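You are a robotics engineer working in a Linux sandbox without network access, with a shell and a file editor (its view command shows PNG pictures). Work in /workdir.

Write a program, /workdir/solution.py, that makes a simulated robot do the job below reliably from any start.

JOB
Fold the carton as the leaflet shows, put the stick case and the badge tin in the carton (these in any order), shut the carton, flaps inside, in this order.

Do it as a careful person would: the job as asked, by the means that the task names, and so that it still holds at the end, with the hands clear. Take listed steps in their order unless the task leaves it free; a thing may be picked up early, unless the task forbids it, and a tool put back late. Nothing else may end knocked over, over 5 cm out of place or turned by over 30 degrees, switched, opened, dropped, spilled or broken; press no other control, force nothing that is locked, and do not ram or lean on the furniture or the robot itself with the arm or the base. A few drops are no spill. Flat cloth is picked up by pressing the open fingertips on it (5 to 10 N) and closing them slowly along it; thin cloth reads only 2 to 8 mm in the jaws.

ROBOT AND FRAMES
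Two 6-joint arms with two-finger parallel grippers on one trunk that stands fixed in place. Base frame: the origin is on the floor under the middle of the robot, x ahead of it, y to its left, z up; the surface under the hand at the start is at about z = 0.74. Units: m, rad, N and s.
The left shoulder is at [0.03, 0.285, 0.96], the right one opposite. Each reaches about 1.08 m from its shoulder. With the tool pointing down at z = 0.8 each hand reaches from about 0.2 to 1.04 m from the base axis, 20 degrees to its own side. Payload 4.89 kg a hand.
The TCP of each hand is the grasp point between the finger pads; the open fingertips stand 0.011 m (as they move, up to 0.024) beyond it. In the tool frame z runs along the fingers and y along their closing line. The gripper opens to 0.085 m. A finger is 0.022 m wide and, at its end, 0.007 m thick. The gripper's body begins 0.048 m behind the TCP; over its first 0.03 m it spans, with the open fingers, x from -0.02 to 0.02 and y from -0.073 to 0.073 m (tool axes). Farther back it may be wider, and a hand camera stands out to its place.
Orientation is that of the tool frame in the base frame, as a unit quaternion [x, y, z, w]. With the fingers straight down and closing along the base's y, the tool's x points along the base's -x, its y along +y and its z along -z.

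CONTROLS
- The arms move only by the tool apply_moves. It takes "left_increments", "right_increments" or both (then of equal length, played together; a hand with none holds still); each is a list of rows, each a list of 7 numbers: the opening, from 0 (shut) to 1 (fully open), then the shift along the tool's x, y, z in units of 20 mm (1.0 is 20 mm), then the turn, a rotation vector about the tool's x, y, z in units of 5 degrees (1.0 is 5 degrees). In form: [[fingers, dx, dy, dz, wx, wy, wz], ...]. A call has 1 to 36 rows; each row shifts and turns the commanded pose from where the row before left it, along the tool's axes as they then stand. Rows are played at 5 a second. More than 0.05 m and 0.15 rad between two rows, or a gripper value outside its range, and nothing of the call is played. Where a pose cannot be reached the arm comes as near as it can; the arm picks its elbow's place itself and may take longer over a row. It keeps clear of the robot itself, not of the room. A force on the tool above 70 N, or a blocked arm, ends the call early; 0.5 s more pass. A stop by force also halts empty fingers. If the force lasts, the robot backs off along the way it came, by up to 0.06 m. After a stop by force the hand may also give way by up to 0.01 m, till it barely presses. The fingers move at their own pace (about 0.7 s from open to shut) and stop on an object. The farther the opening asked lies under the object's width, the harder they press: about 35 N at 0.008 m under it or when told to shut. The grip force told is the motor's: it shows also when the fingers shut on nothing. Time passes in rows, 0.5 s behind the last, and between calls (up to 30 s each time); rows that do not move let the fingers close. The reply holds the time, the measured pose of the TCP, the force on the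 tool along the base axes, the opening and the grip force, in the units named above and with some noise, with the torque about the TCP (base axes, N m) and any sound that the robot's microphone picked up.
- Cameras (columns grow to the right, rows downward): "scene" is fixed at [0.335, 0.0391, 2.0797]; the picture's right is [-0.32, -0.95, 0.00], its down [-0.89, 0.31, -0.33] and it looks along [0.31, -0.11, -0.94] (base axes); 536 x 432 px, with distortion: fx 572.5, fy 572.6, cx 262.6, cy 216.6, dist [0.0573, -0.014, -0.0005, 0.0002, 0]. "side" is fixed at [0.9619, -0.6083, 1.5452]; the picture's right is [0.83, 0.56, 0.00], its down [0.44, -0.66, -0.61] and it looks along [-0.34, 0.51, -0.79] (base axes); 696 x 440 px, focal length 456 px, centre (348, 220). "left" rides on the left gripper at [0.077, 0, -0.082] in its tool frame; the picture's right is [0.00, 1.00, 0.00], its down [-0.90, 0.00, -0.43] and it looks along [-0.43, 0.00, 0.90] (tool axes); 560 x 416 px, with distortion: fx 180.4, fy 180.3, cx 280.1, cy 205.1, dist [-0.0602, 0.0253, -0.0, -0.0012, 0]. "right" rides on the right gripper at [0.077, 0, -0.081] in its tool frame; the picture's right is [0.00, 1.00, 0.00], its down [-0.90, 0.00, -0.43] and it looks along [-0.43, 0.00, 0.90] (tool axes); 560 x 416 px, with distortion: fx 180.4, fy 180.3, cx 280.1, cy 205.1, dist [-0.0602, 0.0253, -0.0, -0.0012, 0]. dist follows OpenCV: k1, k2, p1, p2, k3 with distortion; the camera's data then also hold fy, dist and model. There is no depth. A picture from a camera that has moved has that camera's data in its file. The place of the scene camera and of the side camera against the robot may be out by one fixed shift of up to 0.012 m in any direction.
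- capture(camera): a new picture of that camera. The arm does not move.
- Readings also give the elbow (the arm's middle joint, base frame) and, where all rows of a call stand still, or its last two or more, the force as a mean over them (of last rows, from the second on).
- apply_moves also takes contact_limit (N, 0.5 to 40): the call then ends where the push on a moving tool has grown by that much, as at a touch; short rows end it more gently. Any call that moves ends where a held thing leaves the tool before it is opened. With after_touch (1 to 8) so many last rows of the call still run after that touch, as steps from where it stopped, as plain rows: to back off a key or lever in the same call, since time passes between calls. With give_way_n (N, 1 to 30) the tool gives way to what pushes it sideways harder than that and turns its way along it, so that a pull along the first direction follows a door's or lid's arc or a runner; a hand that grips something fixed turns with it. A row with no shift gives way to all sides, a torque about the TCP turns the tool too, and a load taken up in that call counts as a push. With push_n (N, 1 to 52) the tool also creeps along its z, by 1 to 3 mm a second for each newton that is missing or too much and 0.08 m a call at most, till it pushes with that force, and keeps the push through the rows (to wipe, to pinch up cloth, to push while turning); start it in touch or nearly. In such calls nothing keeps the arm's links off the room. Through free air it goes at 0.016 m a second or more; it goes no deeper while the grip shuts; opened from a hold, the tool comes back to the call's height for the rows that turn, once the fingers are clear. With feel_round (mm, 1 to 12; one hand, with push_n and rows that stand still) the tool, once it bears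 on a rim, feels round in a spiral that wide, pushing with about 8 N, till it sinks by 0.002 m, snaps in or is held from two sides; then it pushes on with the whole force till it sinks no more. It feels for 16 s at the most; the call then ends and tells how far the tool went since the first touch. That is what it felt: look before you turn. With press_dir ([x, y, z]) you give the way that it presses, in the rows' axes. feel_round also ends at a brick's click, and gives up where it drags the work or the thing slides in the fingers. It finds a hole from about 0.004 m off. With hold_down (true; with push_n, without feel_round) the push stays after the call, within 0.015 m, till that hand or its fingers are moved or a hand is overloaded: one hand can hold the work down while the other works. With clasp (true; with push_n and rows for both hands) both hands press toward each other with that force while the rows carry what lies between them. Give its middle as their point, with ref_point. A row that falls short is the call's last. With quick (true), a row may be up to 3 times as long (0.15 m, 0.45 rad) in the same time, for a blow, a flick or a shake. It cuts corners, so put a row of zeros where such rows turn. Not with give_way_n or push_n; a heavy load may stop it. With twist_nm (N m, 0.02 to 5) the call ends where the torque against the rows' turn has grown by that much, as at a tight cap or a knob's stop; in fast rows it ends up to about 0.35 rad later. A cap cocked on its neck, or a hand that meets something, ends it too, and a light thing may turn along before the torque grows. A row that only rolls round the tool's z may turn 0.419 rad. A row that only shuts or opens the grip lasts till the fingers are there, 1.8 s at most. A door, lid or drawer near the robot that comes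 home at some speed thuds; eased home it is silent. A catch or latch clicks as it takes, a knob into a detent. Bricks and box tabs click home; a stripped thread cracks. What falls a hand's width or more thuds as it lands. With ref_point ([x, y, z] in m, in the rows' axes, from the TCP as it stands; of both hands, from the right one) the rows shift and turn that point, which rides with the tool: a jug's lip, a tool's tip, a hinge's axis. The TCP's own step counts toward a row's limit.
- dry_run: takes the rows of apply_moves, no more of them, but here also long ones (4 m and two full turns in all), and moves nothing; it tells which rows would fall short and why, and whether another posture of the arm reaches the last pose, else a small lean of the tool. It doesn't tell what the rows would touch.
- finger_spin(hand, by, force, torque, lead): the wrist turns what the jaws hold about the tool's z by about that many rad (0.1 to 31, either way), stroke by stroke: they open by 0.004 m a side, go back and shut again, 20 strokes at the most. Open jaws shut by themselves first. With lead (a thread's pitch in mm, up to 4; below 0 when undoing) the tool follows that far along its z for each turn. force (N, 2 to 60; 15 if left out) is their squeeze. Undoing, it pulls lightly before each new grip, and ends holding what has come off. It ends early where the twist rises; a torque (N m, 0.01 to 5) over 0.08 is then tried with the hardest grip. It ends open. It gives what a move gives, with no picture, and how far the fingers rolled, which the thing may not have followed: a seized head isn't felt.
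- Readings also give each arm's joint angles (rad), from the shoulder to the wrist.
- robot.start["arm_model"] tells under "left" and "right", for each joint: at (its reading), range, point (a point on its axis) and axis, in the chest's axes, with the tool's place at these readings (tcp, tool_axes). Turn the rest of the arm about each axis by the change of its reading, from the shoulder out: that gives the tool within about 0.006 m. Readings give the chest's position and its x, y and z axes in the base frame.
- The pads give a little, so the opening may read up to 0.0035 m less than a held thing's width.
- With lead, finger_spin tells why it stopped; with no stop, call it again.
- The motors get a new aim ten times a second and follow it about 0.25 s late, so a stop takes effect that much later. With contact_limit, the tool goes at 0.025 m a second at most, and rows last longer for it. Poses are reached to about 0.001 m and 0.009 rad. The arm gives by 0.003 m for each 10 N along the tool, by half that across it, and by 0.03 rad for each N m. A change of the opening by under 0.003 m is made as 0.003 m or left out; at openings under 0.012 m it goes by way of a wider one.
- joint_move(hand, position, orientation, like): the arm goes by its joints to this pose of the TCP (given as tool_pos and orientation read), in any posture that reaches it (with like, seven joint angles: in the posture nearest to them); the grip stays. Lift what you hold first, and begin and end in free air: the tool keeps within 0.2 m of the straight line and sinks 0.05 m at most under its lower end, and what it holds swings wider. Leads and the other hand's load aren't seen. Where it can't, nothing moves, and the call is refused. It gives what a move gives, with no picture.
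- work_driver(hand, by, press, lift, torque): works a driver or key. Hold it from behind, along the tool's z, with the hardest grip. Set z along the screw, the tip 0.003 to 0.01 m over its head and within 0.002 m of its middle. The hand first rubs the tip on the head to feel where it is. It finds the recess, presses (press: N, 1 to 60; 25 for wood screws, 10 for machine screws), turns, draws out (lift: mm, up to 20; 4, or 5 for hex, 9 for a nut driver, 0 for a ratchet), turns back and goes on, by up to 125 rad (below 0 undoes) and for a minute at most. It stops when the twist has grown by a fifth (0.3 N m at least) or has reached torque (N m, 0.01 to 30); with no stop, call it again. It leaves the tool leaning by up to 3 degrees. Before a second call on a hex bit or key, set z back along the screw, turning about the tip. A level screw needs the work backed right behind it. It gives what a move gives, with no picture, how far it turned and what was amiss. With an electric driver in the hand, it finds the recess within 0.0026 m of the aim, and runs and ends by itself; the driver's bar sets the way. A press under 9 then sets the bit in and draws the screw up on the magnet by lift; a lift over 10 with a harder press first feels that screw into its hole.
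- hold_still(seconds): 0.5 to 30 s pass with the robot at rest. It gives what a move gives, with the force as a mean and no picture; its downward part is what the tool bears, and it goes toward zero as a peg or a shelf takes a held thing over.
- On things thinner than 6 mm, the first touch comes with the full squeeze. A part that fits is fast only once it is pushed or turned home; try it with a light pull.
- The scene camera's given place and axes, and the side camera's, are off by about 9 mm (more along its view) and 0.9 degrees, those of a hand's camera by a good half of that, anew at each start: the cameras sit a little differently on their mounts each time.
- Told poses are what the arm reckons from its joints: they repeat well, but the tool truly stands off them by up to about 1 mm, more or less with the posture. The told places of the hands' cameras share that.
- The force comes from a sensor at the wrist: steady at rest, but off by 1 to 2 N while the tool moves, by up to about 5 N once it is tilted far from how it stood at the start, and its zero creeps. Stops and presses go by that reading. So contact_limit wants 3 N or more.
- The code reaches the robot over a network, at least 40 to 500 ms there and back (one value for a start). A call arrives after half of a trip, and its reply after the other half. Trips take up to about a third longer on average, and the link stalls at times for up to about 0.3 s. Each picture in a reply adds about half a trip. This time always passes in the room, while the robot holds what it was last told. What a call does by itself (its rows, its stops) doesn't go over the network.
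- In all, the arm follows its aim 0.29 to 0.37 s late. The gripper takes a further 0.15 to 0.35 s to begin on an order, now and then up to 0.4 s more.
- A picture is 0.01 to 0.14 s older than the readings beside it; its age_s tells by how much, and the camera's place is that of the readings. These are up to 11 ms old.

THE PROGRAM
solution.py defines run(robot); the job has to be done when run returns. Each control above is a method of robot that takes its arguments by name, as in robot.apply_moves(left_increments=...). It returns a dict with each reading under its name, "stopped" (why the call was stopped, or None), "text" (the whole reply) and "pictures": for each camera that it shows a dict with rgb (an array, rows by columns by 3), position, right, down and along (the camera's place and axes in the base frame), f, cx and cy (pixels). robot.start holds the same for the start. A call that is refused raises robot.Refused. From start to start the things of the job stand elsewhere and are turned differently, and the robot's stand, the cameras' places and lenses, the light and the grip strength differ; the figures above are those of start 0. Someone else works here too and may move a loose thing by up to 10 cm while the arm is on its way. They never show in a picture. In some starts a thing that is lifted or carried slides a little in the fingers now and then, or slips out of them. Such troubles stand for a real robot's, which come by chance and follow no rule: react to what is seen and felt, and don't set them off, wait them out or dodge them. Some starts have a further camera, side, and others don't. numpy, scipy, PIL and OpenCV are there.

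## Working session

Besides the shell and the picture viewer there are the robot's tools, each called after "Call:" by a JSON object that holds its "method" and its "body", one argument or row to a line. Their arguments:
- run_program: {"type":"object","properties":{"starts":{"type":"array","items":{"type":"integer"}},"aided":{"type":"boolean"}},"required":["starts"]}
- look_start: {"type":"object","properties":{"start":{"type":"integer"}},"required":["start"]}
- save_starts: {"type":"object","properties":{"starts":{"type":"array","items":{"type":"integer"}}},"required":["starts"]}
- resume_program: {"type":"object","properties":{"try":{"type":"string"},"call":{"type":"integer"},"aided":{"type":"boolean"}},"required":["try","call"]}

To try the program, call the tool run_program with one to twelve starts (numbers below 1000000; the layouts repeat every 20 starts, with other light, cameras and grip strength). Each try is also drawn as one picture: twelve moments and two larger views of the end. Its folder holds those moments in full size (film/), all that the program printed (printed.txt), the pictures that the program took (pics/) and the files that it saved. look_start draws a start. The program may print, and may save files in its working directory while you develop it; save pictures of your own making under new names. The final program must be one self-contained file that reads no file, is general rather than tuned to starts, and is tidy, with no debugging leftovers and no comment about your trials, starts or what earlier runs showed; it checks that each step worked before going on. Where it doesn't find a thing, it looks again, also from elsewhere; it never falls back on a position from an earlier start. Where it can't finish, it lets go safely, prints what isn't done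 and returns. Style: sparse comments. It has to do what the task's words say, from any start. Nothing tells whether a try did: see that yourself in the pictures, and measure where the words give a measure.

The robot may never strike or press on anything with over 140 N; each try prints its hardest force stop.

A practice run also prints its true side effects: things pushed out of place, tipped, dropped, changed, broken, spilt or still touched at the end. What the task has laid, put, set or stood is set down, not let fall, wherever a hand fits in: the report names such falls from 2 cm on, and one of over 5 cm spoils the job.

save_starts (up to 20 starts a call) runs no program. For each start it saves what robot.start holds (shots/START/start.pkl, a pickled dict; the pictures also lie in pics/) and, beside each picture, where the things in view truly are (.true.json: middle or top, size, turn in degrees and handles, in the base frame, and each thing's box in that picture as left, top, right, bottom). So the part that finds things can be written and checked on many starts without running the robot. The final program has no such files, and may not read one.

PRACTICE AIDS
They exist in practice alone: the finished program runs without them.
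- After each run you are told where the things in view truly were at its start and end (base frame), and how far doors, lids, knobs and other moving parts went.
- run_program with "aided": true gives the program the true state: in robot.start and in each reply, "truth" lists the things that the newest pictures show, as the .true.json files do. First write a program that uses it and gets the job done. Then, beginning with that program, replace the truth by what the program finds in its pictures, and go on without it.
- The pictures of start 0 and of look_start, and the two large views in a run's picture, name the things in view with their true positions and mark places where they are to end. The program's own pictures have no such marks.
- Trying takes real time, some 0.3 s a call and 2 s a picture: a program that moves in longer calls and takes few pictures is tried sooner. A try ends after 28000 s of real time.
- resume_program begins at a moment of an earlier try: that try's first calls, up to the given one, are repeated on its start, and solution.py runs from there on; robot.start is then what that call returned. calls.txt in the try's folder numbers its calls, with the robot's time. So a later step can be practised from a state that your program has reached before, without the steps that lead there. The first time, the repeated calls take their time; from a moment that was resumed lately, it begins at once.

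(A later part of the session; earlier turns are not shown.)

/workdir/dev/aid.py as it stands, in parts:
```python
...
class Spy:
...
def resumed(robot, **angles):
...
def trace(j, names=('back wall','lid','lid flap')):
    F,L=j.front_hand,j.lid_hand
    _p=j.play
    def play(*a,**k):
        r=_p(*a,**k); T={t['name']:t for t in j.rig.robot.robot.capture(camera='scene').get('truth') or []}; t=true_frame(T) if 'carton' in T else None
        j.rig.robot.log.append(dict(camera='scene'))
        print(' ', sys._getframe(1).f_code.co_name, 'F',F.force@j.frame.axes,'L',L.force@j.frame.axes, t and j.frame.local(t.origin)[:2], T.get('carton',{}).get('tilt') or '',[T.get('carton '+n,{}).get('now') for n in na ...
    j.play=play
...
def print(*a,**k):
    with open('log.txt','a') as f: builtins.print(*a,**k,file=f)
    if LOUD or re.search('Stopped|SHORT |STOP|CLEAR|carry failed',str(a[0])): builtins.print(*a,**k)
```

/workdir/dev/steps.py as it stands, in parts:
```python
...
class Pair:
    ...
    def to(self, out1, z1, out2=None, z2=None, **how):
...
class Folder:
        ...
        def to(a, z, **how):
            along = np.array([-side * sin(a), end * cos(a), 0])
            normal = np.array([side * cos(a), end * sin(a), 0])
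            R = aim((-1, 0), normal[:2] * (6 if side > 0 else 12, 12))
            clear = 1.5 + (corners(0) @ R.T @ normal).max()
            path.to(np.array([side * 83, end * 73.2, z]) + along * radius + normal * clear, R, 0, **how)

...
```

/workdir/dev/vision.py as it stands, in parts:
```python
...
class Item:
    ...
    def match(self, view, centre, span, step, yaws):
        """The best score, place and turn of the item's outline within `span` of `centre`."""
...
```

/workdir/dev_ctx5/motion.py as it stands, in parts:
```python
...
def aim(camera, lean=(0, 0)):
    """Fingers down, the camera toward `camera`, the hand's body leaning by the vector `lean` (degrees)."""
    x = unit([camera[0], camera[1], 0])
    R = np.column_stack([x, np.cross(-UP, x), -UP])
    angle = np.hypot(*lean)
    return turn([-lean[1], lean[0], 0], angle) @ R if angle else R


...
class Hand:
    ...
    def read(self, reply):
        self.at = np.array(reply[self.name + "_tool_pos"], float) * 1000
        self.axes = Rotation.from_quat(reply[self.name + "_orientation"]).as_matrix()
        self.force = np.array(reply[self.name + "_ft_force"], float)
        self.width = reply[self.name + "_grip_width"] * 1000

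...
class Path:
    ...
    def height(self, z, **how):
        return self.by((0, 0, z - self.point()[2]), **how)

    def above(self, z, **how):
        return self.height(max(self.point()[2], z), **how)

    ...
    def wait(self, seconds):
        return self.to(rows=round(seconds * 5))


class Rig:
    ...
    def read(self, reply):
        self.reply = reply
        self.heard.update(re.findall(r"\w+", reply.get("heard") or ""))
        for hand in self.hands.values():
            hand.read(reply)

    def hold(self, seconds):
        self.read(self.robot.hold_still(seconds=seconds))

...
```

Call:
{"method": "run_program", "body": {
  "starts": [1,2,7,9,12,14],
  "aided": true
}}

```text
start 1: the program ran to its end; ended at 799 s after 351 calls; force stops 0; side effects: none; picture: runs/058_start1/film.png
truly, at the start (base frame, m): carton middle [0.693, 0.011, 0.741], turned 33.0 degrees; stick case middle [0.911, -0.181, 0.748], turned -40.0 degrees; carton inside top [0.692, 0.012, 0.743], turned 33.0 degrees; badge tin middle [0.724, 0.427, 0.748], turned 15.0 degrees; carton right lid wing middle [0.664, 0.229, 0.741], turned to 0.0 degrees (shut 90.0, open 0.0); carton lid flap middle [0.536, 0.251, 0.741], turned to 0.0 degrees (shut 90.0, open 0.0); carton lid middle [0.586, 0.175, 0.741], turned to -0.0 degrees (shut 90.0, open 0.0); carton right back ear middle [0.726, 0.152, 0.741], turned to 0.0 degrees (shut 90.0, open 0.0); carton left front ear middle [0.661, -0.133, 0.741], turned to -0.0 degrees (shut 90.0, open 0.0); carton back wall middle [0.638, 0.095, 0.741], turned to -0.0 degrees (shut 90.0, open 0.0); carton left side middle [0.605, -0.048, 0.741], turned to 0.0 degrees (shut 90.0, open 0.0); carton left lid wing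 middle [0.504, 0.125, 0.741], turned to 0.0 degrees (shut 90.0, open 0.0); carton front wall middle [0.749, -0.074, 0.741], turned to -0.0 degrees (shut 90.0, open 0.0); carton right side middle [0.782, 0.069, 0.741], turned to -0.0 degrees (shut 90.0, open 0.0); carton wall top middle [0.764, -0.097, 0.741], turned to -0.0 degrees (shut 90.0, open 0.0); carton left back ear middle [0.55, 0.036, 0.741], turned to 0.0 degrees (shut 90.0, open 0.0)
truly, at the end (base frame, m): carton middle [0.665, -0.039, 0.741], turned -1.0 degrees; stick case middle [0.642, -0.032, 0.751], turned -90.0 degrees; carton inside top [0.665, -0.037, 0.743], turned -1.0 degrees; badge tin middle [0.701, -0.036, 0.751], turned 10.0 degrees; carton wall top middle [0.664, -0.112, 0.79], turned to 85.1 degrees (shut 90.0, open 0.0); carton front wall middle [0.664, -0.115, 0.766], turned to 89.4 degrees (shut 90.0, open 0.0); carton inner wall middle [0.664, -0.108, 0.766], turned to 94.1 degrees (shut 90.0, open 0.0); carton lid flap middle [0.664, -0.104, 0.765], turned to 85.2 degrees (shut 90.0, open 0.0); carton left front ear middle [0.611, -0.111, 0.766], turned to 89.6 degrees (shut 90.0, open 0.0); carton right front ear middle [0.716, -0.113, 0.766], turned to 89.6 degrees (shut 90.0, open 0.0); carton lid middle [0.665, -0.032, 0.787], turned to 94.5 degrees (shut 90.0, open 0.0); carton left side middle [0.583, -0.038, 0.766], turned to 89.6 degrees (shut 90.0, open 0.0); carton left lid wing middle [0.588, -0.033, 0.768], turned to 89.5 degrees (shut 90.0, open 0.0); carton right lid wing middle [0.741, -0.035, 0.769], turned to 92.4 degrees (shut 90.0, open 0.0); carton right side middle [0.746, -0.04, 0.766], turned to 89.6 degrees (shut 90.0, open 0.0); carton left back ear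 middle [0.611, 0.036, 0.766], turned to 89.5 degrees (shut 90.0, open 0.0)
truly, parts that move: carton right lid wing turns from 90 (shut) to 0 (open) degrees: 0 at the start, 0 to 158.8 on the way, 92.4 at the end; carton lid flap turns from 90 (shut) to 0 (open) degrees: 0 at the start, 0 to 103.8 on the way, 85.2 at the end; carton lid turns from 90 (shut) to 0 (open) degrees: -0 at the start, -6.2 to 94.5 on the way, 94.5 at the end; carton right back ear turns from 90 (shut) to 0 (open) degrees: 0 at the start, -25.2 to 137 on the way, 89.5 at the end; carton left front ear turns from 90 (shut) to 0 (open) degrees: -0 at the start, -28 to 137.4 on the way, 89.6 at the end; carton back wall turns from 90 (shut) to 0 (open) degrees: -0 at the start, -1.1 to 90.6 on the way, 87.5 at the end; carton left side turns from 90 (shut) to 0 (open) degrees: 0 at the start, 0 to 146.7 on the way, 89.6 at the end; carton left lid wing turns from 90 (shut) to 0 (open) degrees: 0 at the start, 0 to 159.6 on the way, 89.5 at the end

start 2: the program ran to its end; ended at 756 s after 338 calls; force stops 0; side effects: none; picture: runs/058_start2/film.png
truly, at the start (base frame, m): carton middle [0.64, 0.012, 0.741], turned -19.0 degrees; stick case middle [0.607, -0.318, 0.748], turned -50.0 degrees; carton inside top [0.641, 0.013, 0.743], turned -19.0 degrees; badge tin middle [0.621, 0.467, 0.748], turned -131.0 degrees; carton left lid wing middle [0.615, 0.231, 0.741], turned to 0.0 degrees (shut 90.0, open 0.0); carton lid flap middle [0.734, 0.283, 0.741], turned to 0.0 degrees (shut 90.0, open 0.0); carton inner wall middle [0.59, -0.135, 0.741], turned to 0.0 degrees (shut 90.0, open 0.0); carton lid middle [0.704, 0.197, 0.741], turned to 0.0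 degrees (shut 90.0, open 0.0); carton wall top middle [0.598, -0.109, 0.741], turned to -0.0 degrees (shut 90.0, open 0.0); carton front wall middle [0.607, -0.083, 0.741], turned to -0.0 degrees (shut 90.0, open 0.0); carton left back ear middle [0.573, 0.141, 0.741], turned to 0.0 degrees (shut 90.0, open 0.0); carton left front ear middle [0.507, -0.051, 0.741], turned to -0.0 degrees (shut 90.0, open 0.0); carton right front ear middle [0.706, -0.119, 0.741], turned to -0.0 degrees (shut 90.0, open 0.0); carton back wall middle [0.673, 0.107, 0.741], turned to -0.0 degrees (shut 90.0, open 0.0); carton right lid wing middle [0.795, 0.169, 0.741], turned to 0.0 degrees (shut 90.0, open 0.0); carton left side middle [0.54, 0.046, 0.741], turned to -0.0 degrees (shut 90.0, open 0.0)
truly, at the end (base frame, m): carton middle [0.567, -0.057, 0.741], turned 1.0 degrees; stick case middle [0.543, -0.054, 0.751], turned -89.0 degrees; carton inside top [0.567, -0.056, 0.743], turned 1.0 degrees; badge tin middle [0.605, -0.054, 0.751], turned -131.0 degrees; carton wall top middle [0.568, -0.131, 0.79], turned to 86.5 degrees (shut 90.0, open 0.0); carton front wall middle [0.568, -0.134, 0.766], turned to 89.4 degrees (shut 90.0, open 0.0); carton inner wall middle [0.568, -0.127, 0.766], turned to 92.6 degrees (shut 90.0, open 0.0); carton left front ear middle [0.515, -0.131, 0.766], turned to 89.6 degrees (shut 90.0, open 0.0); carton lid flap middle [0.568, -0.122, 0.765], turned to 85.1 degrees (shut 90.0, open 0.0); carton right front ear middle [0.62, -0.13, 0.766], turned to 89.6 degrees (shut 90.0, open 0.0); carton lid middle [0.567, -0.05, 0.787], turned to 94.6 degrees (shut 90.0, open 0.0); carton left side middle [0.485, -0.058, 0.766], turned to 89.6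 degrees (shut 90.0, open 0.0); carton left lid wing middle [0.49, -0.053, 0.768], turned to 89.5 degrees (shut 90.0, open 0.0); carton right lid wing middle [0.643, -0.052, 0.768], turned to 93.7 degrees (shut 90.0, open 0.0); carton right side middle [0.649, -0.056, 0.766], turned to 89.6 degrees (shut 90.0, open 0.0); carton left back ear middle [0.512, 0.016, 0.766], turned to 89.5 degrees (shut 90.0, open 0.0)
truly, parts that move: carton left lid wing turns from 90 (shut) to 0 (open) degrees: 0 at the start, 0 to 160.9 on the way, 89.5 at the end; carton lid flap turns from 90 (shut) to 0 (open) degrees: 0 at the start, 0 to 104.9 on the way, 85.1 at the end; carton inner wall turns from 90 (shut) to 0 (open) degrees: 0 at the start, 0 to 122.1 on the way, 92.6 at the end; carton lid turns from 90 (shut) to 0 (open) degrees: 0 at the start, -7.8 to 94.6 on the way, 94.6 at the end; carton wall top turns from 90 (shut) to 0 (open) degrees: -0 at the start, -0.2 to 94.4 on the way, 86.5 at the end; carton front wall turns from 90 (shut) to 0 (open) degrees: -0 at the start, -0 to 91.9 on the way, 89.4 at the end; carton left back ear turns from 90 (shut) to 0 (open) degrees: 0 at the start, -32.5 to 138.1 on the way, 89.5 at the end; carton left front ear turns from 90 (shut) to 0 (open) degrees: -0 at the start, -32.5 to 139.3 on the way, 89.6 at the end

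start 7: the program ran to its end; ended at 774 s after 347 calls; force stops 0; side effects: none; picture: runs/058_start7/film.png
truly, at the start (base frame, m): carton middle [0.771, -0.06, 0.741], turned -22.0 degrees; stick case middle [0.69, -0.434, 0.748], turned -14.0 degrees; carton inside top [0.772, -0.059, 0.743], turned -22.0 degrees; badge tin middle [0.768, 0.315, 0.748], turned -120.0 degrees; carton left lid wing middle [0.759, 0.16, 0.741], turned to 0.0 degrees (shut 90.0, open 0.0); carton inner wall middle [0.712, -0.204, 0.741], turned to 0.0 degrees (shut 90.0, open 0.0); carton wall top middle [0.722, -0.179, 0.741], turned to -0.0 degrees (shut 90.0, open 0.0); carton right front ear middle [0.83, -0.195, 0.741], turned to -0.0 degrees (shut 90.0, open 0.0); carton left back ear middle [0.712, 0.073, 0.741], turned to 0.0 degrees (shut 90.0, open 0.0); carton front wall middle [0.733, -0.154, 0.741], turned to -0.0 degrees (shut 90.0, open 0.0); carton lid flap middle [0.881, 0.205, 0.741], turned to 0.0 degrees (shut 90.0, open 0.0); carton lid middle [0.846, 0.121, 0.741], turned to 0.0 degrees (shut 90.0, open 0.0); carton left front ear middle [0.635, -0.115, 0.741], turned to -0.0 degrees (shut 90.0, open 0.0); carton back wall middle [0.81, 0.033, 0.741], turned to -0.0 degrees (shut 90.0, open 0.0); carton left side middle [0.674, -0.02, 0.741], turned to -0.0 degrees (shut 90.0, open 0.0); carton right side middle [0.869, -0.101, 0.741], turned to -0.0 degrees (shut 90.0, open 0.0)
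truly, at the end (base frame, m): carton middle [0.716, -0.003, 0.741], turned 1.0 degrees; stick case middle [0.693, 0.002, 0.751], turned -89.0 degrees; carton inside top [0.716, -0.001, 0.743], turned 1.0 degrees; badge tin middle [0.752, 0.001, 0.751], turned -117.0 degrees; carton wall top middle [0.718, -0.076, 0.79], turned to 84.6 degrees (shut 90.0, open 0.0); carton front wall middle [0.718, -0.08, 0.766], turned to 89.4 degrees (shut 90.0, open 0.0); carton inner wall middle [0.718, -0.072, 0.766], turned to 94.5 degrees (shut 90.0, open 0.0); carton left front ear middle [0.666, -0.077, 0.766], turned to 89.6 degrees (shut 90.0, open 0.0); carton lid flap middle [0.718, -0.068, 0.764], turned to 85.0 degrees (shut 90.0, open 0.0); carton right front ear middle [0.77, -0.075, 0.766], turned to 89.6 degrees (shut 90.0, open 0.0); carton lid middle [0.716, 0.004, 0.787], turned to 94.7 degrees (shut 90.0, open 0.0); carton left side middle [0.635, -0.005, 0.766], turned to 89.6 degrees (shut 90.0, open 0.0); carton left lid wing middle [0.639, 0.0, 0.768], turned to 89.3 degrees (shut 90.0, open 0.0); carton right lid wing middle [0.792, 0.004, 0.768], turned to 93.0 degrees (shut 90.0, open 0.0); carton right side middle [0.798, -0.001, 0.766], turned to 89.6 degrees (shut 90.0, open 0.0); carton left back ear middle [0.66, 0.069, 0.766], turned to 89.5 degrees (shut 90.0, open 0.0)
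truly, parts that move: carton left lid wing turns from 90 (shut) to 0 (open) degrees: 0 at the start, 0 to 160 on the way, 89.3 at the end; carton inner wall turns from 90 (shut) to 0 (open) degrees: 0 at the start, 0 to 120.9 on the way, 94.5 at the end; carton wall top turns from 90 (shut) to 0 (open) degrees: -0 at the start, -0.1 to 90.2 on the way, 84.6 at the end; carton right front ear turns from 90 (shut) to 0 (open) degrees: -0 at the start, -23.5 to 137.2 on the way, 89.6 at the end; carton left back ear turns from 90 (shut) to 0 (open) degrees: 0 at the start, -27.9 to 138 on the way, 89.5 at the end; carton front wall turns from 90 (shut) to 0 (open) degrees: -0 at the start, -0 to 92.6 on the way, 89.4 at the end; carton lid flap turns from 90 (shut) to 0 (open) degrees: 0 at the start, 0 to 105.1 on the way, 85 at the end; carton lid turns from 90 (shut) to 0 (open) degrees: 0 at the start, -10 to 94.7 on the way, 94.7 at the end

start 9: the program ran to its end; ended at 783 s after 345 calls; force stops 0; side effects: none; picture: runs/058_start9/film.png
truly, at the start (base frame, m): carton middle [0.653, 0.039, 0.741], turned 155.0 degrees; stick case middle [0.794, -0.376, 0.748], turned -135.0 degrees; carton inside top [0.652, 0.037, 0.743], turned 155.0 degrees; badge tin middle [0.798, 0.346, 0.748], turned -104.0 degrees; carton inner wall middle [0.719, 0.179, 0.741], turned to 0.0 degrees (shut 90.0, open 0.0); carton wall top middle [0.708, 0.155, 0.741], turned to -0.0 degrees (shut 90.0, open 0.0); carton front wall middle [0.696, 0.13, 0.741], turned to -0.0 degrees (shut 90.0, open 0.0); carton right front ear middle [0.601, 0.176, 0.741], turned to -0.0 degrees (shut 90.0, open 0.0); carton left front ear middle [0.792, 0.087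, 0.741], turned to -0.0 degrees (shut 90.0, open 0.0); carton lid flap middle [0.531, -0.221, 0.741], turned to 0.0 degrees (shut 90.0, open 0.0); carton left lid wing middle [0.655, -0.182, 0.741], turned to 0.0 degrees (shut 90.0, open 0.0); carton right side middle [0.557, 0.084, 0.741], turned to -0.0 degrees (shut 90.0, open 0.0); carton lid middle [0.57, -0.139, 0.741], turned to 0.0 degrees (shut 90.0, open 0.0); carton left side middle [0.749, -0.006, 0.741], turned to -0.0 degrees (shut 90.0, open 0.0); carton right lid wing middle [0.482, -0.101, 0.741], turned to 0.0 degrees (shut 90.0, open 0.0); carton left back ear middle [0.706, -0.097, 0.741], turned to 0.0 degrees (shut 90.0, open 0.0)
truly, at the end (base frame, m): carton middle [0.564, 0.1, 0.741], turned 178.0 degrees; stick case middle [0.54, 0.1, 0.751], turned 88.0 degrees; carton inside top [0.564, 0.099, 0.743], turned 178.0 degrees; badge tin middle [0.599, 0.096, 0.751], turned -106.0 degrees; carton wall top middle [0.566, 0.174, 0.79], turned to 86.6 degrees (shut 90.0, open 0.0); carton front wall middle [0.567, 0.177, 0.766], turned to 89.4 degrees (shut 90.0, open 0.0); carton inner wall middle [0.566, 0.17, 0.766], turned to 92.6 degrees (shut 90.0, open 0.0); carton right front ear middle [0.514, 0.175, 0.766], turned to 89.6 degrees (shut 90.0, open 0.0); carton lid flap middle [0.566, 0.166, 0.764], turned to 84.9 degrees (shut 90.0, open 0.0); carton left front ear middle [0.619, 0.172, 0.766], turned to 89.6 degrees (shut 90.0, open 0.0); carton lid middle [0.564, 0.093, 0.787], turned to 94.8 degrees (shut 90.0, open 0.0); carton right side middle [0.483, 0.103, 0.766], turned to 89.6 degrees (shut 90.0, open 0.0); carton right lid wing middle [0.487, 0.098, 0.768], turned to 89.9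 degrees (shut 90.0, open 0.0); carton left lid wing middle [0.64, 0.094, 0.768], turned to 93.2 degrees (shut 90.0, open 0.0); carton left side middle [0.646, 0.098, 0.766], turned to 89.6 degrees (shut 90.0, open 0.0); carton right back ear middle [0.508, 0.029, 0.766], turned to 89.5 degrees (shut 90.0, open 0.0)
truly, parts that move: carton inner wall turns from 90 (shut) to 0 (open) degrees: 0 at the start, -0.1 to 121 on the way, 92.6 at the end; carton wall top turns from 90 (shut) to 0 (open) degrees: -0 at the start, -0.1 to 91.4 on the way, 86.6 at the end; carton front wall turns from 90 (shut) to 0 (open) degrees: -0 at the start, -0.1 to 92.2 on the way, 89.4 at the end; carton right front ear turns from 90 (shut) to 0 (open) degrees: -0 at the start, -31.6 to 137.8 on the way, 89.6 at the end; carton left front ear turns from 90 (shut) to 0 (open) degrees: -0 at the start, -22.7 to 136.8 on the way, 89.6 at the end; carton lid flap turns from 90 (shut) to 0 (open) degrees: 0 at the start, 0 to 104.8 on the way, 84.9 at the end; carton left lid wing turns from 90 (shut) to 0 (open) degrees: 0 at the start, 0 to 159.6 on the way, 93.2 at the end; carton right side turns from 90 (shut) to 0 (open) degrees: -0 at the start, -0 to 147.5 on the way, 89.6 at the end

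start 12: the program ran to its end; ended at 818 s after 336 calls; force stops 0; side effects: none; picture: runs/058_start12/film.png
truly, at the start (base frame, m): carton middle [0.646, -0.072, 0.741], turned 163.0 degrees; stick case middle [0.676, -0.483, 0.748], turned -156.0 degrees; carton inside top [0.646, -0.074, 0.743], turned 163.0 degrees; badge tin middle [0.548, 0.313, 0.748], turned -172.0 degrees; carton lid middle [0.589, -0.26, 0.741], turned to 0.0 degrees (shut 90.0, open 0.0); carton lid flap middle [0.563, -0.347, 0.741], turned to 0.0 degrees (shut 90.0, open 0.0); carton right lid wing middle [0.497, -0.235, 0.741], turned to 0.0 degrees (shut 90.0, open 0.0); carton left lid wing middle [0.679, -0.291, 0.741], turned to 0.0 degrees (shut 90.0, open 0.0); carton back wall middle [0.617, -0.169, 0.741], turned to -0.0 degrees (shut 90.0, open 0.0); carton right front ear middle [0.575, 0.056, 0.741], turned to -0.0 degrees (shut 90.0, open 0.0); carton right back ear middle [0.516, -0.138, 0.741], turned to 0.0 degrees (shut 90.0, open 0.0); carton left back ear middle [0.718, -0.199, 0.741], turned to 0.0 degrees (shut 90.0, open 0.0); carton inner wall middle [0.691, 0.076, 0.741], turned to 0.0 degrees (shut 90.0, open 0.0); carton wall top middle [0.683, 0.05, 0.741], turned to -0.0 degrees (shut 90.0, open 0.0); carton front wall middle [0.675, 0.024, 0.741], turned to -0.0 degrees (shut 90.0, open 0.0); carton right side middle [0.545, -0.042, 0.741], turned to -0.0 degrees (shut 90.0, open 0.0)
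truly, at the end (base frame, m): carton middle [0.563, 0.052, 0.741], turned 180.0 degrees; stick case middle [0.539, 0.047, 0.751], turned -91.0 degrees; carton inside top [0.563, 0.05, 0.743], turned 180.0 degrees; badge tin middle [0.599, 0.048, 0.751], turned -172.0 degrees; carton wall top middle [0.563, 0.125, 0.79], turned to 86.5 degrees (shut 90.0, open 0.0); carton front wall middle [0.563, 0.129, 0.766], turned to 89.4 degrees (shut 90.0, open 0.0); carton inner wall middle [0.563, 0.122, 0.766], turned to 92.6 degrees (shut 90.0, open 0.0); carton right front ear middle [0.511, 0.126, 0.766], turned to 89.6 degrees (shut 90.0, open 0.0); carton lid flap middle [0.563, 0.117, 0.764], turned to 84.9 degrees (shut 90.0, open 0.0); carton left front ear middle [0.615, 0.125, 0.766], turned to 89.6 degrees (shut 90.0, open 0.0); carton lid middle [0.563, 0.045, 0.787], turned to 94.7 degrees (shut 90.0, open 0.0); carton right side middle [0.481, 0.052, 0.766], turned to 89.6 degrees (shut 90.0, open 0.0); carton right lid wing middle [0.485, 0.047, 0.768], turned to 89.5 degrees (shut 90.0, open 0.0); carton left lid wing middle [0.639, 0.047, 0.768], turned to 93.3 degrees (shut 90.0, open 0.0); carton left side middle [0.644, 0.051, 0.766], turned to 89.6 degrees (shut 90.0, open 0.0); carton right back ear middle [0.508, -0.021, 0.766], turned to 89.5 degrees (shut 90.0, open 0.0)
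truly, parts that move: carton lid turns from 90 (shut) to 0 (open) degrees: 0 at the start, -7.9 to 94.7 on the way, 94.7 at the end; carton lid flap turns from 90 (shut) to 0 (open) degrees: 0 at the start, 0 to 104.6 on the way, 84.9 at the end; carton right lid wing turns from 90 (shut) to 0 (open) degrees: 0 at the start, 0 to 159.9 on the way, 89.5 at the end; carton left lid wing turns from 90 (shut) to 0 (open) degrees: 0 at the start, 0 to 159.7 on the way, 93.3 at the end; carton back wall turns from 90 (shut) to 0 (open) degrees: -0 at the start, -1.5 to 90.6 on the way, 87.5 at the end; carton right front ear turns from 90 (shut) to 0 (open) degrees: -0 at the start, -28 to 138.7 on the way, 89.6 at the end; carton right back ear turns from 90 (shut) to 0 (open) degrees: 0 at the start, -28 to 138.6 on the way, 89.5 at the end; carton left back ear turns from 90 (shut) to 0 (open) degrees: 0 at the start, -25 to 137.2 on the way, 90.2 at the end

start 14: the program ran to its end; ended at 779 s after 337 calls; force stops 0; side effects: none; picture: runs/058_start14/film.png
truly, at the start (base frame, m): carton middle [0.645, 0.021, 0.741], turned 18.0 degrees; stick case middle [0.773, -0.354, 0.748], turned 49.0 degrees; carton inside top [0.644, 0.023, 0.743], turned 18.0 degrees; badge tin middle [0.878, 0.277, 0.748], turned -55.0 degrees; carton right lid wing middle [0.675, 0.24, 0.741], turned to 0.0 degrees (shut 90.0, open 0.0); carton lid flap middle [0.558, 0.295, 0.741], turned to 0.0 degrees (shut 90.0, open 0.0); carton inner wall middle [0.692, -0.127, 0.741], turned to 0.0 degrees (shut 90.0, open 0.0); carton lid middle [0.585, 0.208, 0.741], turned to 0.0 degrees (shut 90.0, open 0.0); carton wall top middle [0.683, -0.101,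 0.741], turned to -0.0 degrees (shut 90.0, open 0.0); carton left front ear middle [0.575, -0.108, 0.741], turned to -0.0 degrees (shut 90.0, open 0.0); carton right back ear middle [0.715, 0.149, 0.741], turned to 0.0 degrees (shut 90.0, open 0.0); carton front wall middle [0.675, -0.075, 0.741], turned to -0.0 degrees (shut 90.0, open 0.0); carton back wall middle [0.614, 0.117, 0.741], turned to -0.0 degrees (shut 90.0, open 0.0); carton left lid wing middle [0.494, 0.182, 0.741], turned to 0.0 degrees (shut 90.0, open 0.0); carton right front ear middle [0.776, -0.045, 0.741], turned to -0.0 degrees (shut 90.0, open 0.0); carton left back ear middle [0.514, 0.085, 0.741], turned to 0.0 degrees (shut 90.0, open 0.0)
truly, at the end (base frame, m): carton middle [0.614, -0.056, 0.741], turned 0.0 degrees; stick case middle [0.591, -0.055, 0.751], turned 90.0 degrees; carton inside top [0.614, -0.054, 0.743], turned 0.0 degrees; badge tin middle [0.65, -0.054, 0.751], turned -56.0 degrees; carton wall top middle [0.614, -0.129, 0.79], turned to 85.6 degrees (shut 90.0, open 0.0); carton front wall middle [0.614, -0.133, 0.766], turned to 89.4 degrees (shut 90.0, open 0.0); carton inner wall middle [0.614, -0.125, 0.766], turned to 93.5 degrees (shut 90.0, open 0.0); carton lid flap middle [0.614, -0.121, 0.764], turned to 85.0 degrees (shut 90.0, open 0.0); carton left front ear middle [0.561, -0.129, 0.766], turned to 89.6 degrees (shut 90.0, open 0.0); carton right front ear middle [0.666, -0.129, 0.766], turned to 89.6 degrees (shut 90.0, open 0.0); carton lid middle [0.614, -0.049, 0.787], turned to 94.7 degrees (shut 90.0, open 0.0); carton left side middle [0.532, -0.055, 0.766], turned to 89.6 degrees (shut 90.0, open 0.0); carton left lid wing middle [0.537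, -0.051, 0.768], turned to 90.0 degrees (shut 90.0, open 0.0); carton right lid wing middle [0.69, -0.051, 0.768], turned to 91.7 degrees (shut 90.0, open 0.0); carton right side middle [0.696, -0.056, 0.766], turned to 89.6 degrees (shut 90.0, open 0.0); carton back wall middle [0.614, 0.022, 0.766], turned to 87.5 degrees (shut 90.0, open 0.0)
truly, parts that move: carton right lid wing turns from 90 (shut) to 0 (open) degrees: 0 at the start, 0 to 157 on the way, 91.7 at the end; carton lid flap turns from 90 (shut) to 0 (open) degrees: 0 at the start, 0 to 106.6 on the way, 85 at the end; carton inner wall turns from 90 (shut) to 0 (open) degrees: 0 at the start, 0 to 121.3 on the way, 93.5 at the end; carton lid turns from 90 (shut) to 0 (open) degrees: 0 at the start, -9.8 to 94.7 on the way, 94.7 at the end; carton wall top turns from 90 (shut) to 0 (open) degrees: -0 at the start, -0.1 to 92.6 on the way, 85.6 at the end; carton left front ear turns from 90 (shut) to 0 (open) degrees: -0 at the start, -27.9 to 136.2 on the way, 89.6 at the end; carton right back ear turns from 90 (shut) to 0 (open) degrees: 0 at the start, -25.5 to 136.6 on the way, 89.8 at the end; carton front wall turns from 90 (shut) to 0 (open) degrees: -0 at the start, -0 to 92.1 on the way, 89.4 at the end
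```

View /workdir/runs/058_start12/film.png

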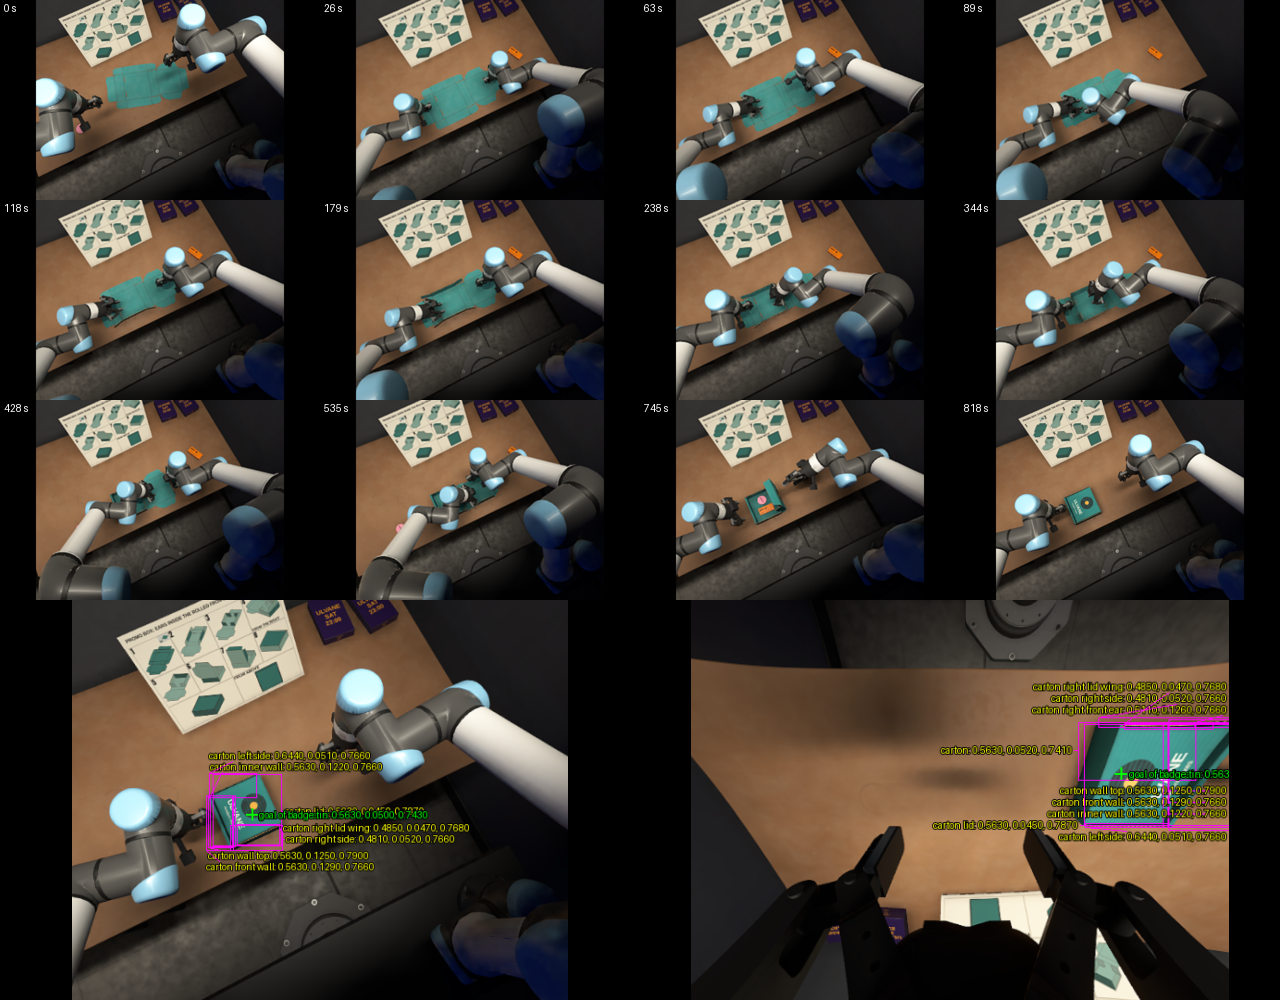

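```bash
cd /workdir; cp -r dev dev_ok1; cat > dev/logs.py <<'EOF'
import sys,re,glob
for d in sorted(glob.glob('/workdir/runs/%s_start*'%sys.argv[1])):
    try: L=open(d+'/log.txt').read().split('\n')
    except: continue
    print('##',d.split('/')[-1])
    out=[];qs=[];errs=[]
    for l in L:
        m=re.match(r'\[(look|survey|calibrated) q ([\d.]+).*err \[(.*?)\]',l)
        if m:
            e=[float(x) for x in m.group(3).split()]; q=float(m.group(2))
            if m.group(1)!='look' or q<0.7 or max(abs(e[0]),abs(e[1]))>3.5: out.append('%s q%.2f e%s'%(m.group(1)[:4],q,[round(x) for x in e]))
        elif l.startswith('=='): out.append('|')
        elif l.startswith('[stick') or l.startswith('[badge'):
            m=re.match(r'\[(\w)\w+ \w+ (\w+)\] score ([\d.-]+)(?: err \[(.*?)\])?',l); e=[round(float(x)) for x in (m.group(4) or '').split()][:2]
            out.append('%s-%s %s %s'%(m.group(1),m.group(2),m.group(3),e))
        elif l.strip() and not l.startswith('['):
            l=re.sub(r"[{}'()]|HEARD|heard|np.float64","",l.strip()); out.append(re.sub(r'\s+',' ',l).replace(', ',',').replace(': ',':'))
    print('; '.join(out))
EOF
python3 dev/logs.py 058
```

```text
## 058_start1
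|; surv q0.88 e[-2, 1, 1]; s-seek 0.64 [-8, -3]; b-seek 0.65 [2, -2]; s-close 0.86 [-2, 1]; s-close 0.88 [-1, -1]; grip w 40.0 19 N; cali q0.95 e[1, 0, 0]; |; side,-1:87; side,1:86; |; back ear,-1:75,back ear,1:79; front ear,-1:81,front ear,1:80; |; front:50; pinch w 10.4 grip 8 [-5.3 -3. 4.8];  :click,click; press [-8.4 4.7 28.6] click; front:90,top:90,inner:90; |; flap:54; wing,-1:93; wing,1:93; |; b-close 0.79 [3, 0]; grip w 51.2 19 N; back:40; |; s-close 0.70 [2, 0]; grip w 40.0 20 N; s-loaded 0.75 [0, 0]; |; b-close 0.86 [1, 0]; grip w 50.8 19 N; b-loaded 0.75 [6, -1]; |; back:54,lid:46,flap:54; SHORT left at [667. 110. 947.] [-0.3 -3.1 -0.4] [-0.7 0. -1. ] play; back:87,lid:95,flap:87
## 058_start12
|; surv q0.89 e[2, 6, 0]; s-seek 0.66 [-4, 4]; b-seek 0.85 [1, -5]; cali q0.95 e[0, 0, 0]; |; side,-1:87; side,1:86; |; back ear,-1:81,back ear,1:78; front ear,-1:81,front ear,1:80; |; front:51; pinch w 10.0 grip 16 [-6.7 7.2 11.9];  :click,click; press [-8.7 -4.4 30.7] click; front:90,top:90,inner:90; |; flap:55; wing,-1:95; wing,1:94; |; s-close 0.70 [2, 0]; grip w 40.0 34 N; back:41; |; s-close 0.80 [1, -1]; grip w 40.0 34 N; s-loaded 0.70 [0, -1]; |; b-close 0.79 [1, -1]; grip w 50.8 35 N; b-loaded 0.78 [3, 0]; |; back:57,lid:40,flap:60; SHORT right at [ 550. -244. 951.] [-0.3 3.8 0.4] [-0.2 1.2 -0.9] play; back:87,lid:95,flap:87
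## 058_start14
|; surv q0.93 e[4, -4, 0]; s-seek 0.58 [-11, 6]; b-seek 0.63 [9, 0]; look q0.52 e[2, -8, 0]; look q0.52 e[2, -3, 1]; look q0.50 e[1, -5, 1]; cali q0.96 e[0, -1, 0]; |; side,-1:87; side,1:87; |; back ear,-1:81,back ear,1:78; front ear,-1:78,front ear,1:82; |; front:51; pinch w 9.5 grip 14 [-5.3 1.5 6.6];  :click,click; press [-8.5 4.3 31.6] click; front:90,top:90,inner:90; |; flap:55; wing,-1:94; wing,1:93; |; b-close 0.83 [2, 1]; grip w 51.3 31 N; SHORT left at [602. 275. 881.] [-1.5 -1.7 1.7] [0.1 0.2 0.2] play; back:41; |; s-close 0.84 [1, 0]; grip w 40.1 32 N; s-loaded 0.77 [0, 4]; |; b-close 0.85 [1, 0]; grip w 51.3 32 N; b-loaded 0.77 [4, 0]; |; back:59,lid:34,flap:54; SHORT left at [602. 239. 951.] [ 0.1 -3. -0.2] [ 0.2 -0.3 -0.7] play; back:87,lid:94,flap:87
## 058_start2
|; surv q0.98 e[1, -5, 0]; s-seek 0.85 [-6, -3]; b-seek 0.79 [0, -5]; cali q0.95 e[0, 0, 0]; |; side,-1:87; side,1:86; |; back ear,-1:78,back ear,1:78; front ear,-1:81,front ear,1:80; |; front:50; pinch w 9.1 grip 17 [-2.1 -1.1 9. ];  :click,click; press [-9.6 6.3 38.5] click; front:90,top:90,inner:90; |; flap:55; wing,-1:94; wing,1:95; |; b-close 0.80 [2, 0]; grip w 50.9 42 N; back:40; |; s-close 0.85 [0, 1]; grip w 40.0 43 N; s-loaded 0.77 [-1, 1]; |; b-close 0.83 [-2, 1]; grip w 50.9 42 N; b-loaded 0.78 [3, 0]; |; back:55,lid:40,flap:58; back:86,lid:96,flap:87
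## 058_start7
|; surv q0.97 e[2, 0, 0]; s-seek 0.70 [0, -2]; b-seek 0.75 [3, -5]; b-close 0.70 [1, -6]; grip w 50.9 26 N; look q0.73 e[-1, -6, 0]; cali q0.96 e[0, 0, 0]; |; side,-1:87; side,1:86; |; back ear,-1:81,back ear,1:78; front ear,-1:78,front ear,1:80; |; look q0.85 e[-5, 0, -1]; front:50; pinch w 9.9 grip 10 [-6.9 -2.2 6.7];  :click,click; press [-8.2 2.5 30.3] click; front:90,top:90,inner:90; |; flap:54; wing,-1:93; wing,1:92; |; b-close 0.79 [3, 0]; grip w 50.9 26 N; back:40; |; s-close 0.83 [2, 0]; grip w 39.9 26 N; s-loaded 0.79 [0, -1]; |; b-close 0.86 [1, 0]; grip w 50.9 26 N; b-loaded 0.79 [4, 0]; |; back:54,lid:44,flap:54; SHORT left at [702. 293. 951.] [-0.4 -3.1 -0.1] [ 0. -0.5 0.4] play; back:85,lid:98,flap:87
## 058_start9
|; surv q0.97 e[-2, 3, 0]; s-seek 0.60 [4, -4]; b-seek 0.73 [-6, -2]; cali q0.95 e[0, 0, 0]; |; side,-1:87; side,1:85; |; back ear,-1:78,back ear,1:81; front ear,-1:81,front ear,1:81; |; look q0.84 e[-5, 0, -1]; front:50; pinch w 9.7 grip 12 [-9.2 -1.2 6.1];  :click,click; press [-8.6 -4.5 31.4] click; front:90,top:90,inner:90; |; flap:54; wing,-1:91; wing,1:92; |; s-close 0.80 [0, -1]; s-close 0.85 [1, 0]; grip w 40.0 35 N; back:40; |; s-close 0.85 [1, 0]; grip w 40.0 35 N; s-loaded 0.80 [0, -4]; |; b-close 0.82 [1, 1]; grip w 51.2 36 N; b-loaded 0.79 [4, 0]; |; back:52,lid:37,flap:56; back:88,lid:95,flap:87
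```

```bash
cd /workdir && tail -3 runs/056_start0/calls.txt; cat > dev/y9.py <<'EOF'
LOUD=True
def run(robot):
    j=self=resumed(robot); j.locked=True; j.cheat=False
    F=j.front_hand
    trace(j,('wall top','inner wall','front wall'))
    path = self.path(F).above(100).to((0, -71, 100), aim((0, -1)), 85).height(58, speed=80)
    for z in (39,34,29):
        self.play(path.height(z, speed=20).wait(1))
        self.play(path.height(62, speed=30).wait(0.4))
    self.play(path.to((0,-60,62)))
    for z in (39,32):
        self.play(path.height(z, speed=20).wait(1))
        self.play(path.height(62, speed=30).wait(0.4))
    j.rig.hold(20); self.play(path.height(100))
EOF
./mk y9.py
```

```text
290 619.7 s apply_moves
291 622.0 s apply_moves
292 622.2 s capture
```

Call:
{"method": "resume_program", "body": {
  "try": "051_start0",
  "call": 261,
  "aided": true
}}

```text
start 0: the program ran to its end; ended at 671 s after 30 calls; force stops 0; side effects: none; picture: runs/059_start0/film.png
truly, at the start (base frame, m): carton middle [0.649, -0.096, 0.741], turned -7.0 degrees; stick case middle [0.76, -0.41, 0.748], turned -81.0 degrees; carton inside top [0.65, -0.094, 0.743], turned -7.0 degrees; badge tin middle [0.843, 0.298, 0.748], turned 98.0 degrees; carton lid flap middle [0.686, 0.189, 0.741], turned to 0.0 degrees (shut 90.0, open 0.0); carton lid middle [0.674, 0.099, 0.741], turned to 0.0 degrees (shut 90.0, open 0.0); carton left lid wing middle [0.58, 0.114, 0.741], turned to 0.0 degrees (shut 90.0, open 0.0); carton right lid wing middle [0.769, 0.09, 0.741], turned to 0.0 degrees (shut 90.0, open 0.0); carton back wall middle [0.662, 0.004, 0.741], turned to -0.0 degrees (shut 90.0, open 0.0); carton left back ear middle [0.557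, 0.017, 0.741], turned to 0.0 degrees (shut 90.0, open 0.0); carton right back ear middle [0.767, -0.01, 0.741], turned to 0.0 degrees (shut 90.0, open 0.0); carton left side middle [0.545, -0.083, 0.741], turned to -0.0 degrees (shut 90.0, open 0.0); carton right side middle [0.754, -0.109, 0.741], turned to -0.0 degrees (shut 90.0, open 0.0); carton inner wall middle [0.63, -0.25, 0.741], turned to 0.0 degrees (shut 90.0, open 0.0); carton wall top middle [0.633, -0.223, 0.741], turned to -0.0 degrees (shut 90.0, open 0.0); carton right front ear middle [0.741, -0.211, 0.741], turned to -0.0 degrees (shut 90.0, open 0.0)
truly, at the end (base frame, m): carton middle [0.663, -0.083, 0.741], turned -1.0 degrees; stick case middle [0.76, -0.41, 0.748], turned -81.0 degrees; carton inside top [0.663, -0.082, 0.743], turned -1.0 degrees; badge tin middle [0.811, -0.111, 0.748], turned 98.0 degrees; carton lid flap middle [0.67, 0.152, 0.87], turned to 51.7 degrees (shut 90.0, open 0.0); carton wall top middle [0.662, -0.157, 0.789], turned to 92.4 degrees (shut 90.0, open 0.0); carton inner wall middle [0.662, -0.153, 0.766], turned to 86.7 degrees (shut 90.0, open 0.0); carton front wall middle [0.661, -0.16, 0.766], turned to 89.4 degrees (shut 90.0, open 0.0); carton right front ear middle [0.714, -0.158, 0.766], turned to 89.6 degrees (shut 90.0, open 0.0); carton lid middle [0.668, 0.091, 0.81], turned to -1.3 degrees (shut 90.0, open 0.0); carton left side middle [0.582, -0.081, 0.766], turned to 89.7 degrees (shut 90.0, open 0.0); carton right side middle [0.745, -0.086, 0.766], turned to 89.7 degrees (shut 90.0, open 0.0); carton left lid wing middle [0.591, 0.086, 0.827], turned to 89.6 degrees (shut 90.0, open 0.0); carton right lid wing middle [0.744, 0.082,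 0.827], turned to 93.8 degrees (shut 90.0, open 0.0); carton left back ear middle [0.611, -0.007, 0.766], turned to 85.2 degrees (shut 90.0, open 0.0); carton right back ear middle [0.72, -0.009, 0.766], turned to 85.2 degrees (shut 90.0, open 0.0)
truly, parts that move: carton lid flap turns from 90 (shut) to 0 (open) degrees: 0 at the start, 0 to 54.4 on the way, 51.7 at the end; carton lid turns from 90 (shut) to 0 (open) degrees: 0 at the start, -10.5 to 0 on the way, -1.3 at the end; carton left lid wing turns from 90 (shut) to 0 (open) degrees: 0 at the start, 0 to 89.7 on the way, 89.6 at the end; carton right lid wing turns from 90 (shut) to 0 (open) degrees: 0 at the start, 0 to 93.8 on the way, 93.8 at the end; carton back wall turns from 90 (shut) to 0 (open) degrees: -0 at the start, -0 to 89 on the way, 35.7 at the end; carton left back ear turns from 90 (shut) to 0 (open) degrees: 0 at the start, 0 to 89.5 on the way, 85.2 at the end; carton right back ear turns from 90 (shut) to 0 (open) degrees: 0 at the start, 0 to 89.5 on the way, 85.2 at the end; carton left side turns from 90 (shut) to 0 (open) degrees: -0 at the start, -0 to 89.7 on the way, 89.7 at the end
    HEARD {'taken': ''}
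[resumed] t=611 sl=89 sr=89 efr=90 ebl=84 fw=90 top=81 in=98 bw=36 lid=-1 flap=52 wl=90 wr=94 | at [662.8 -83.6] -1.6 tilt 0
  run F [-5.5 -0.  24.8] L [-0.3 -0.5  0.4] [-0.1  0.5]  [86.1, 93.1, 90.5]
  run F [-0.3  0.2 -0.3] L [-0.1 -0.3  0.6] [-0.1  0.5]  [86.1, 93.0, 89.4]
  run F [-7.5 -0.9 33.9] L [-0.4 -0.8  0.3] [-0.1  0.5]  [89.3, 90.8, 90.5]
  run F [ 0.6  0.2 -0.4] L [-0.1 -0.6  0.6] [-0.1  0.5]  [88.3, 90.8, 89.4]
  run F [-9.9 -2.2 45.2] L [-0.2 -0.6  0.4] [0.4 0.5]  [90.7, 89.8, 90.5]
  run F [ 0.  -0.1 -1. ] L [-0.3 -0.7  0.3] [0.4 0.5]  [89.5, 89.7, 89.4]
  run F [ 0.1 -0.8  0.2] L [-0.2 -0.5  0.4] [0.4 0.5]  [89.5, 89.7, 89.4]
  run F [-5.   2.  22.5] L [-0.3 -0.6  0.2] [0.4 0.5]  [90.9, 89.7, 90.4]
  run F [-0.9  0.6 -0.9] L [-0.3 -0.6  0.5] [0.4 0.5]  [89.5, 89.7, 89.4]
  run F [-8.7  0.7 36.4] L [-0.1 -0.5  0.3] [0.4 0.5]  [93.9, 86.7, 90.5]
  run F [-0.2 -0.2 -0.4] L [-0.2 -0.5  0.2] [0.5 0.2]  [92.4, 86.7, 89.4]
  run F [-0.3  0.7 -0.9] L [-0.1 -0.5  0.2] [0.5 0.2]  [92.4, 86.7, 89.4]
```

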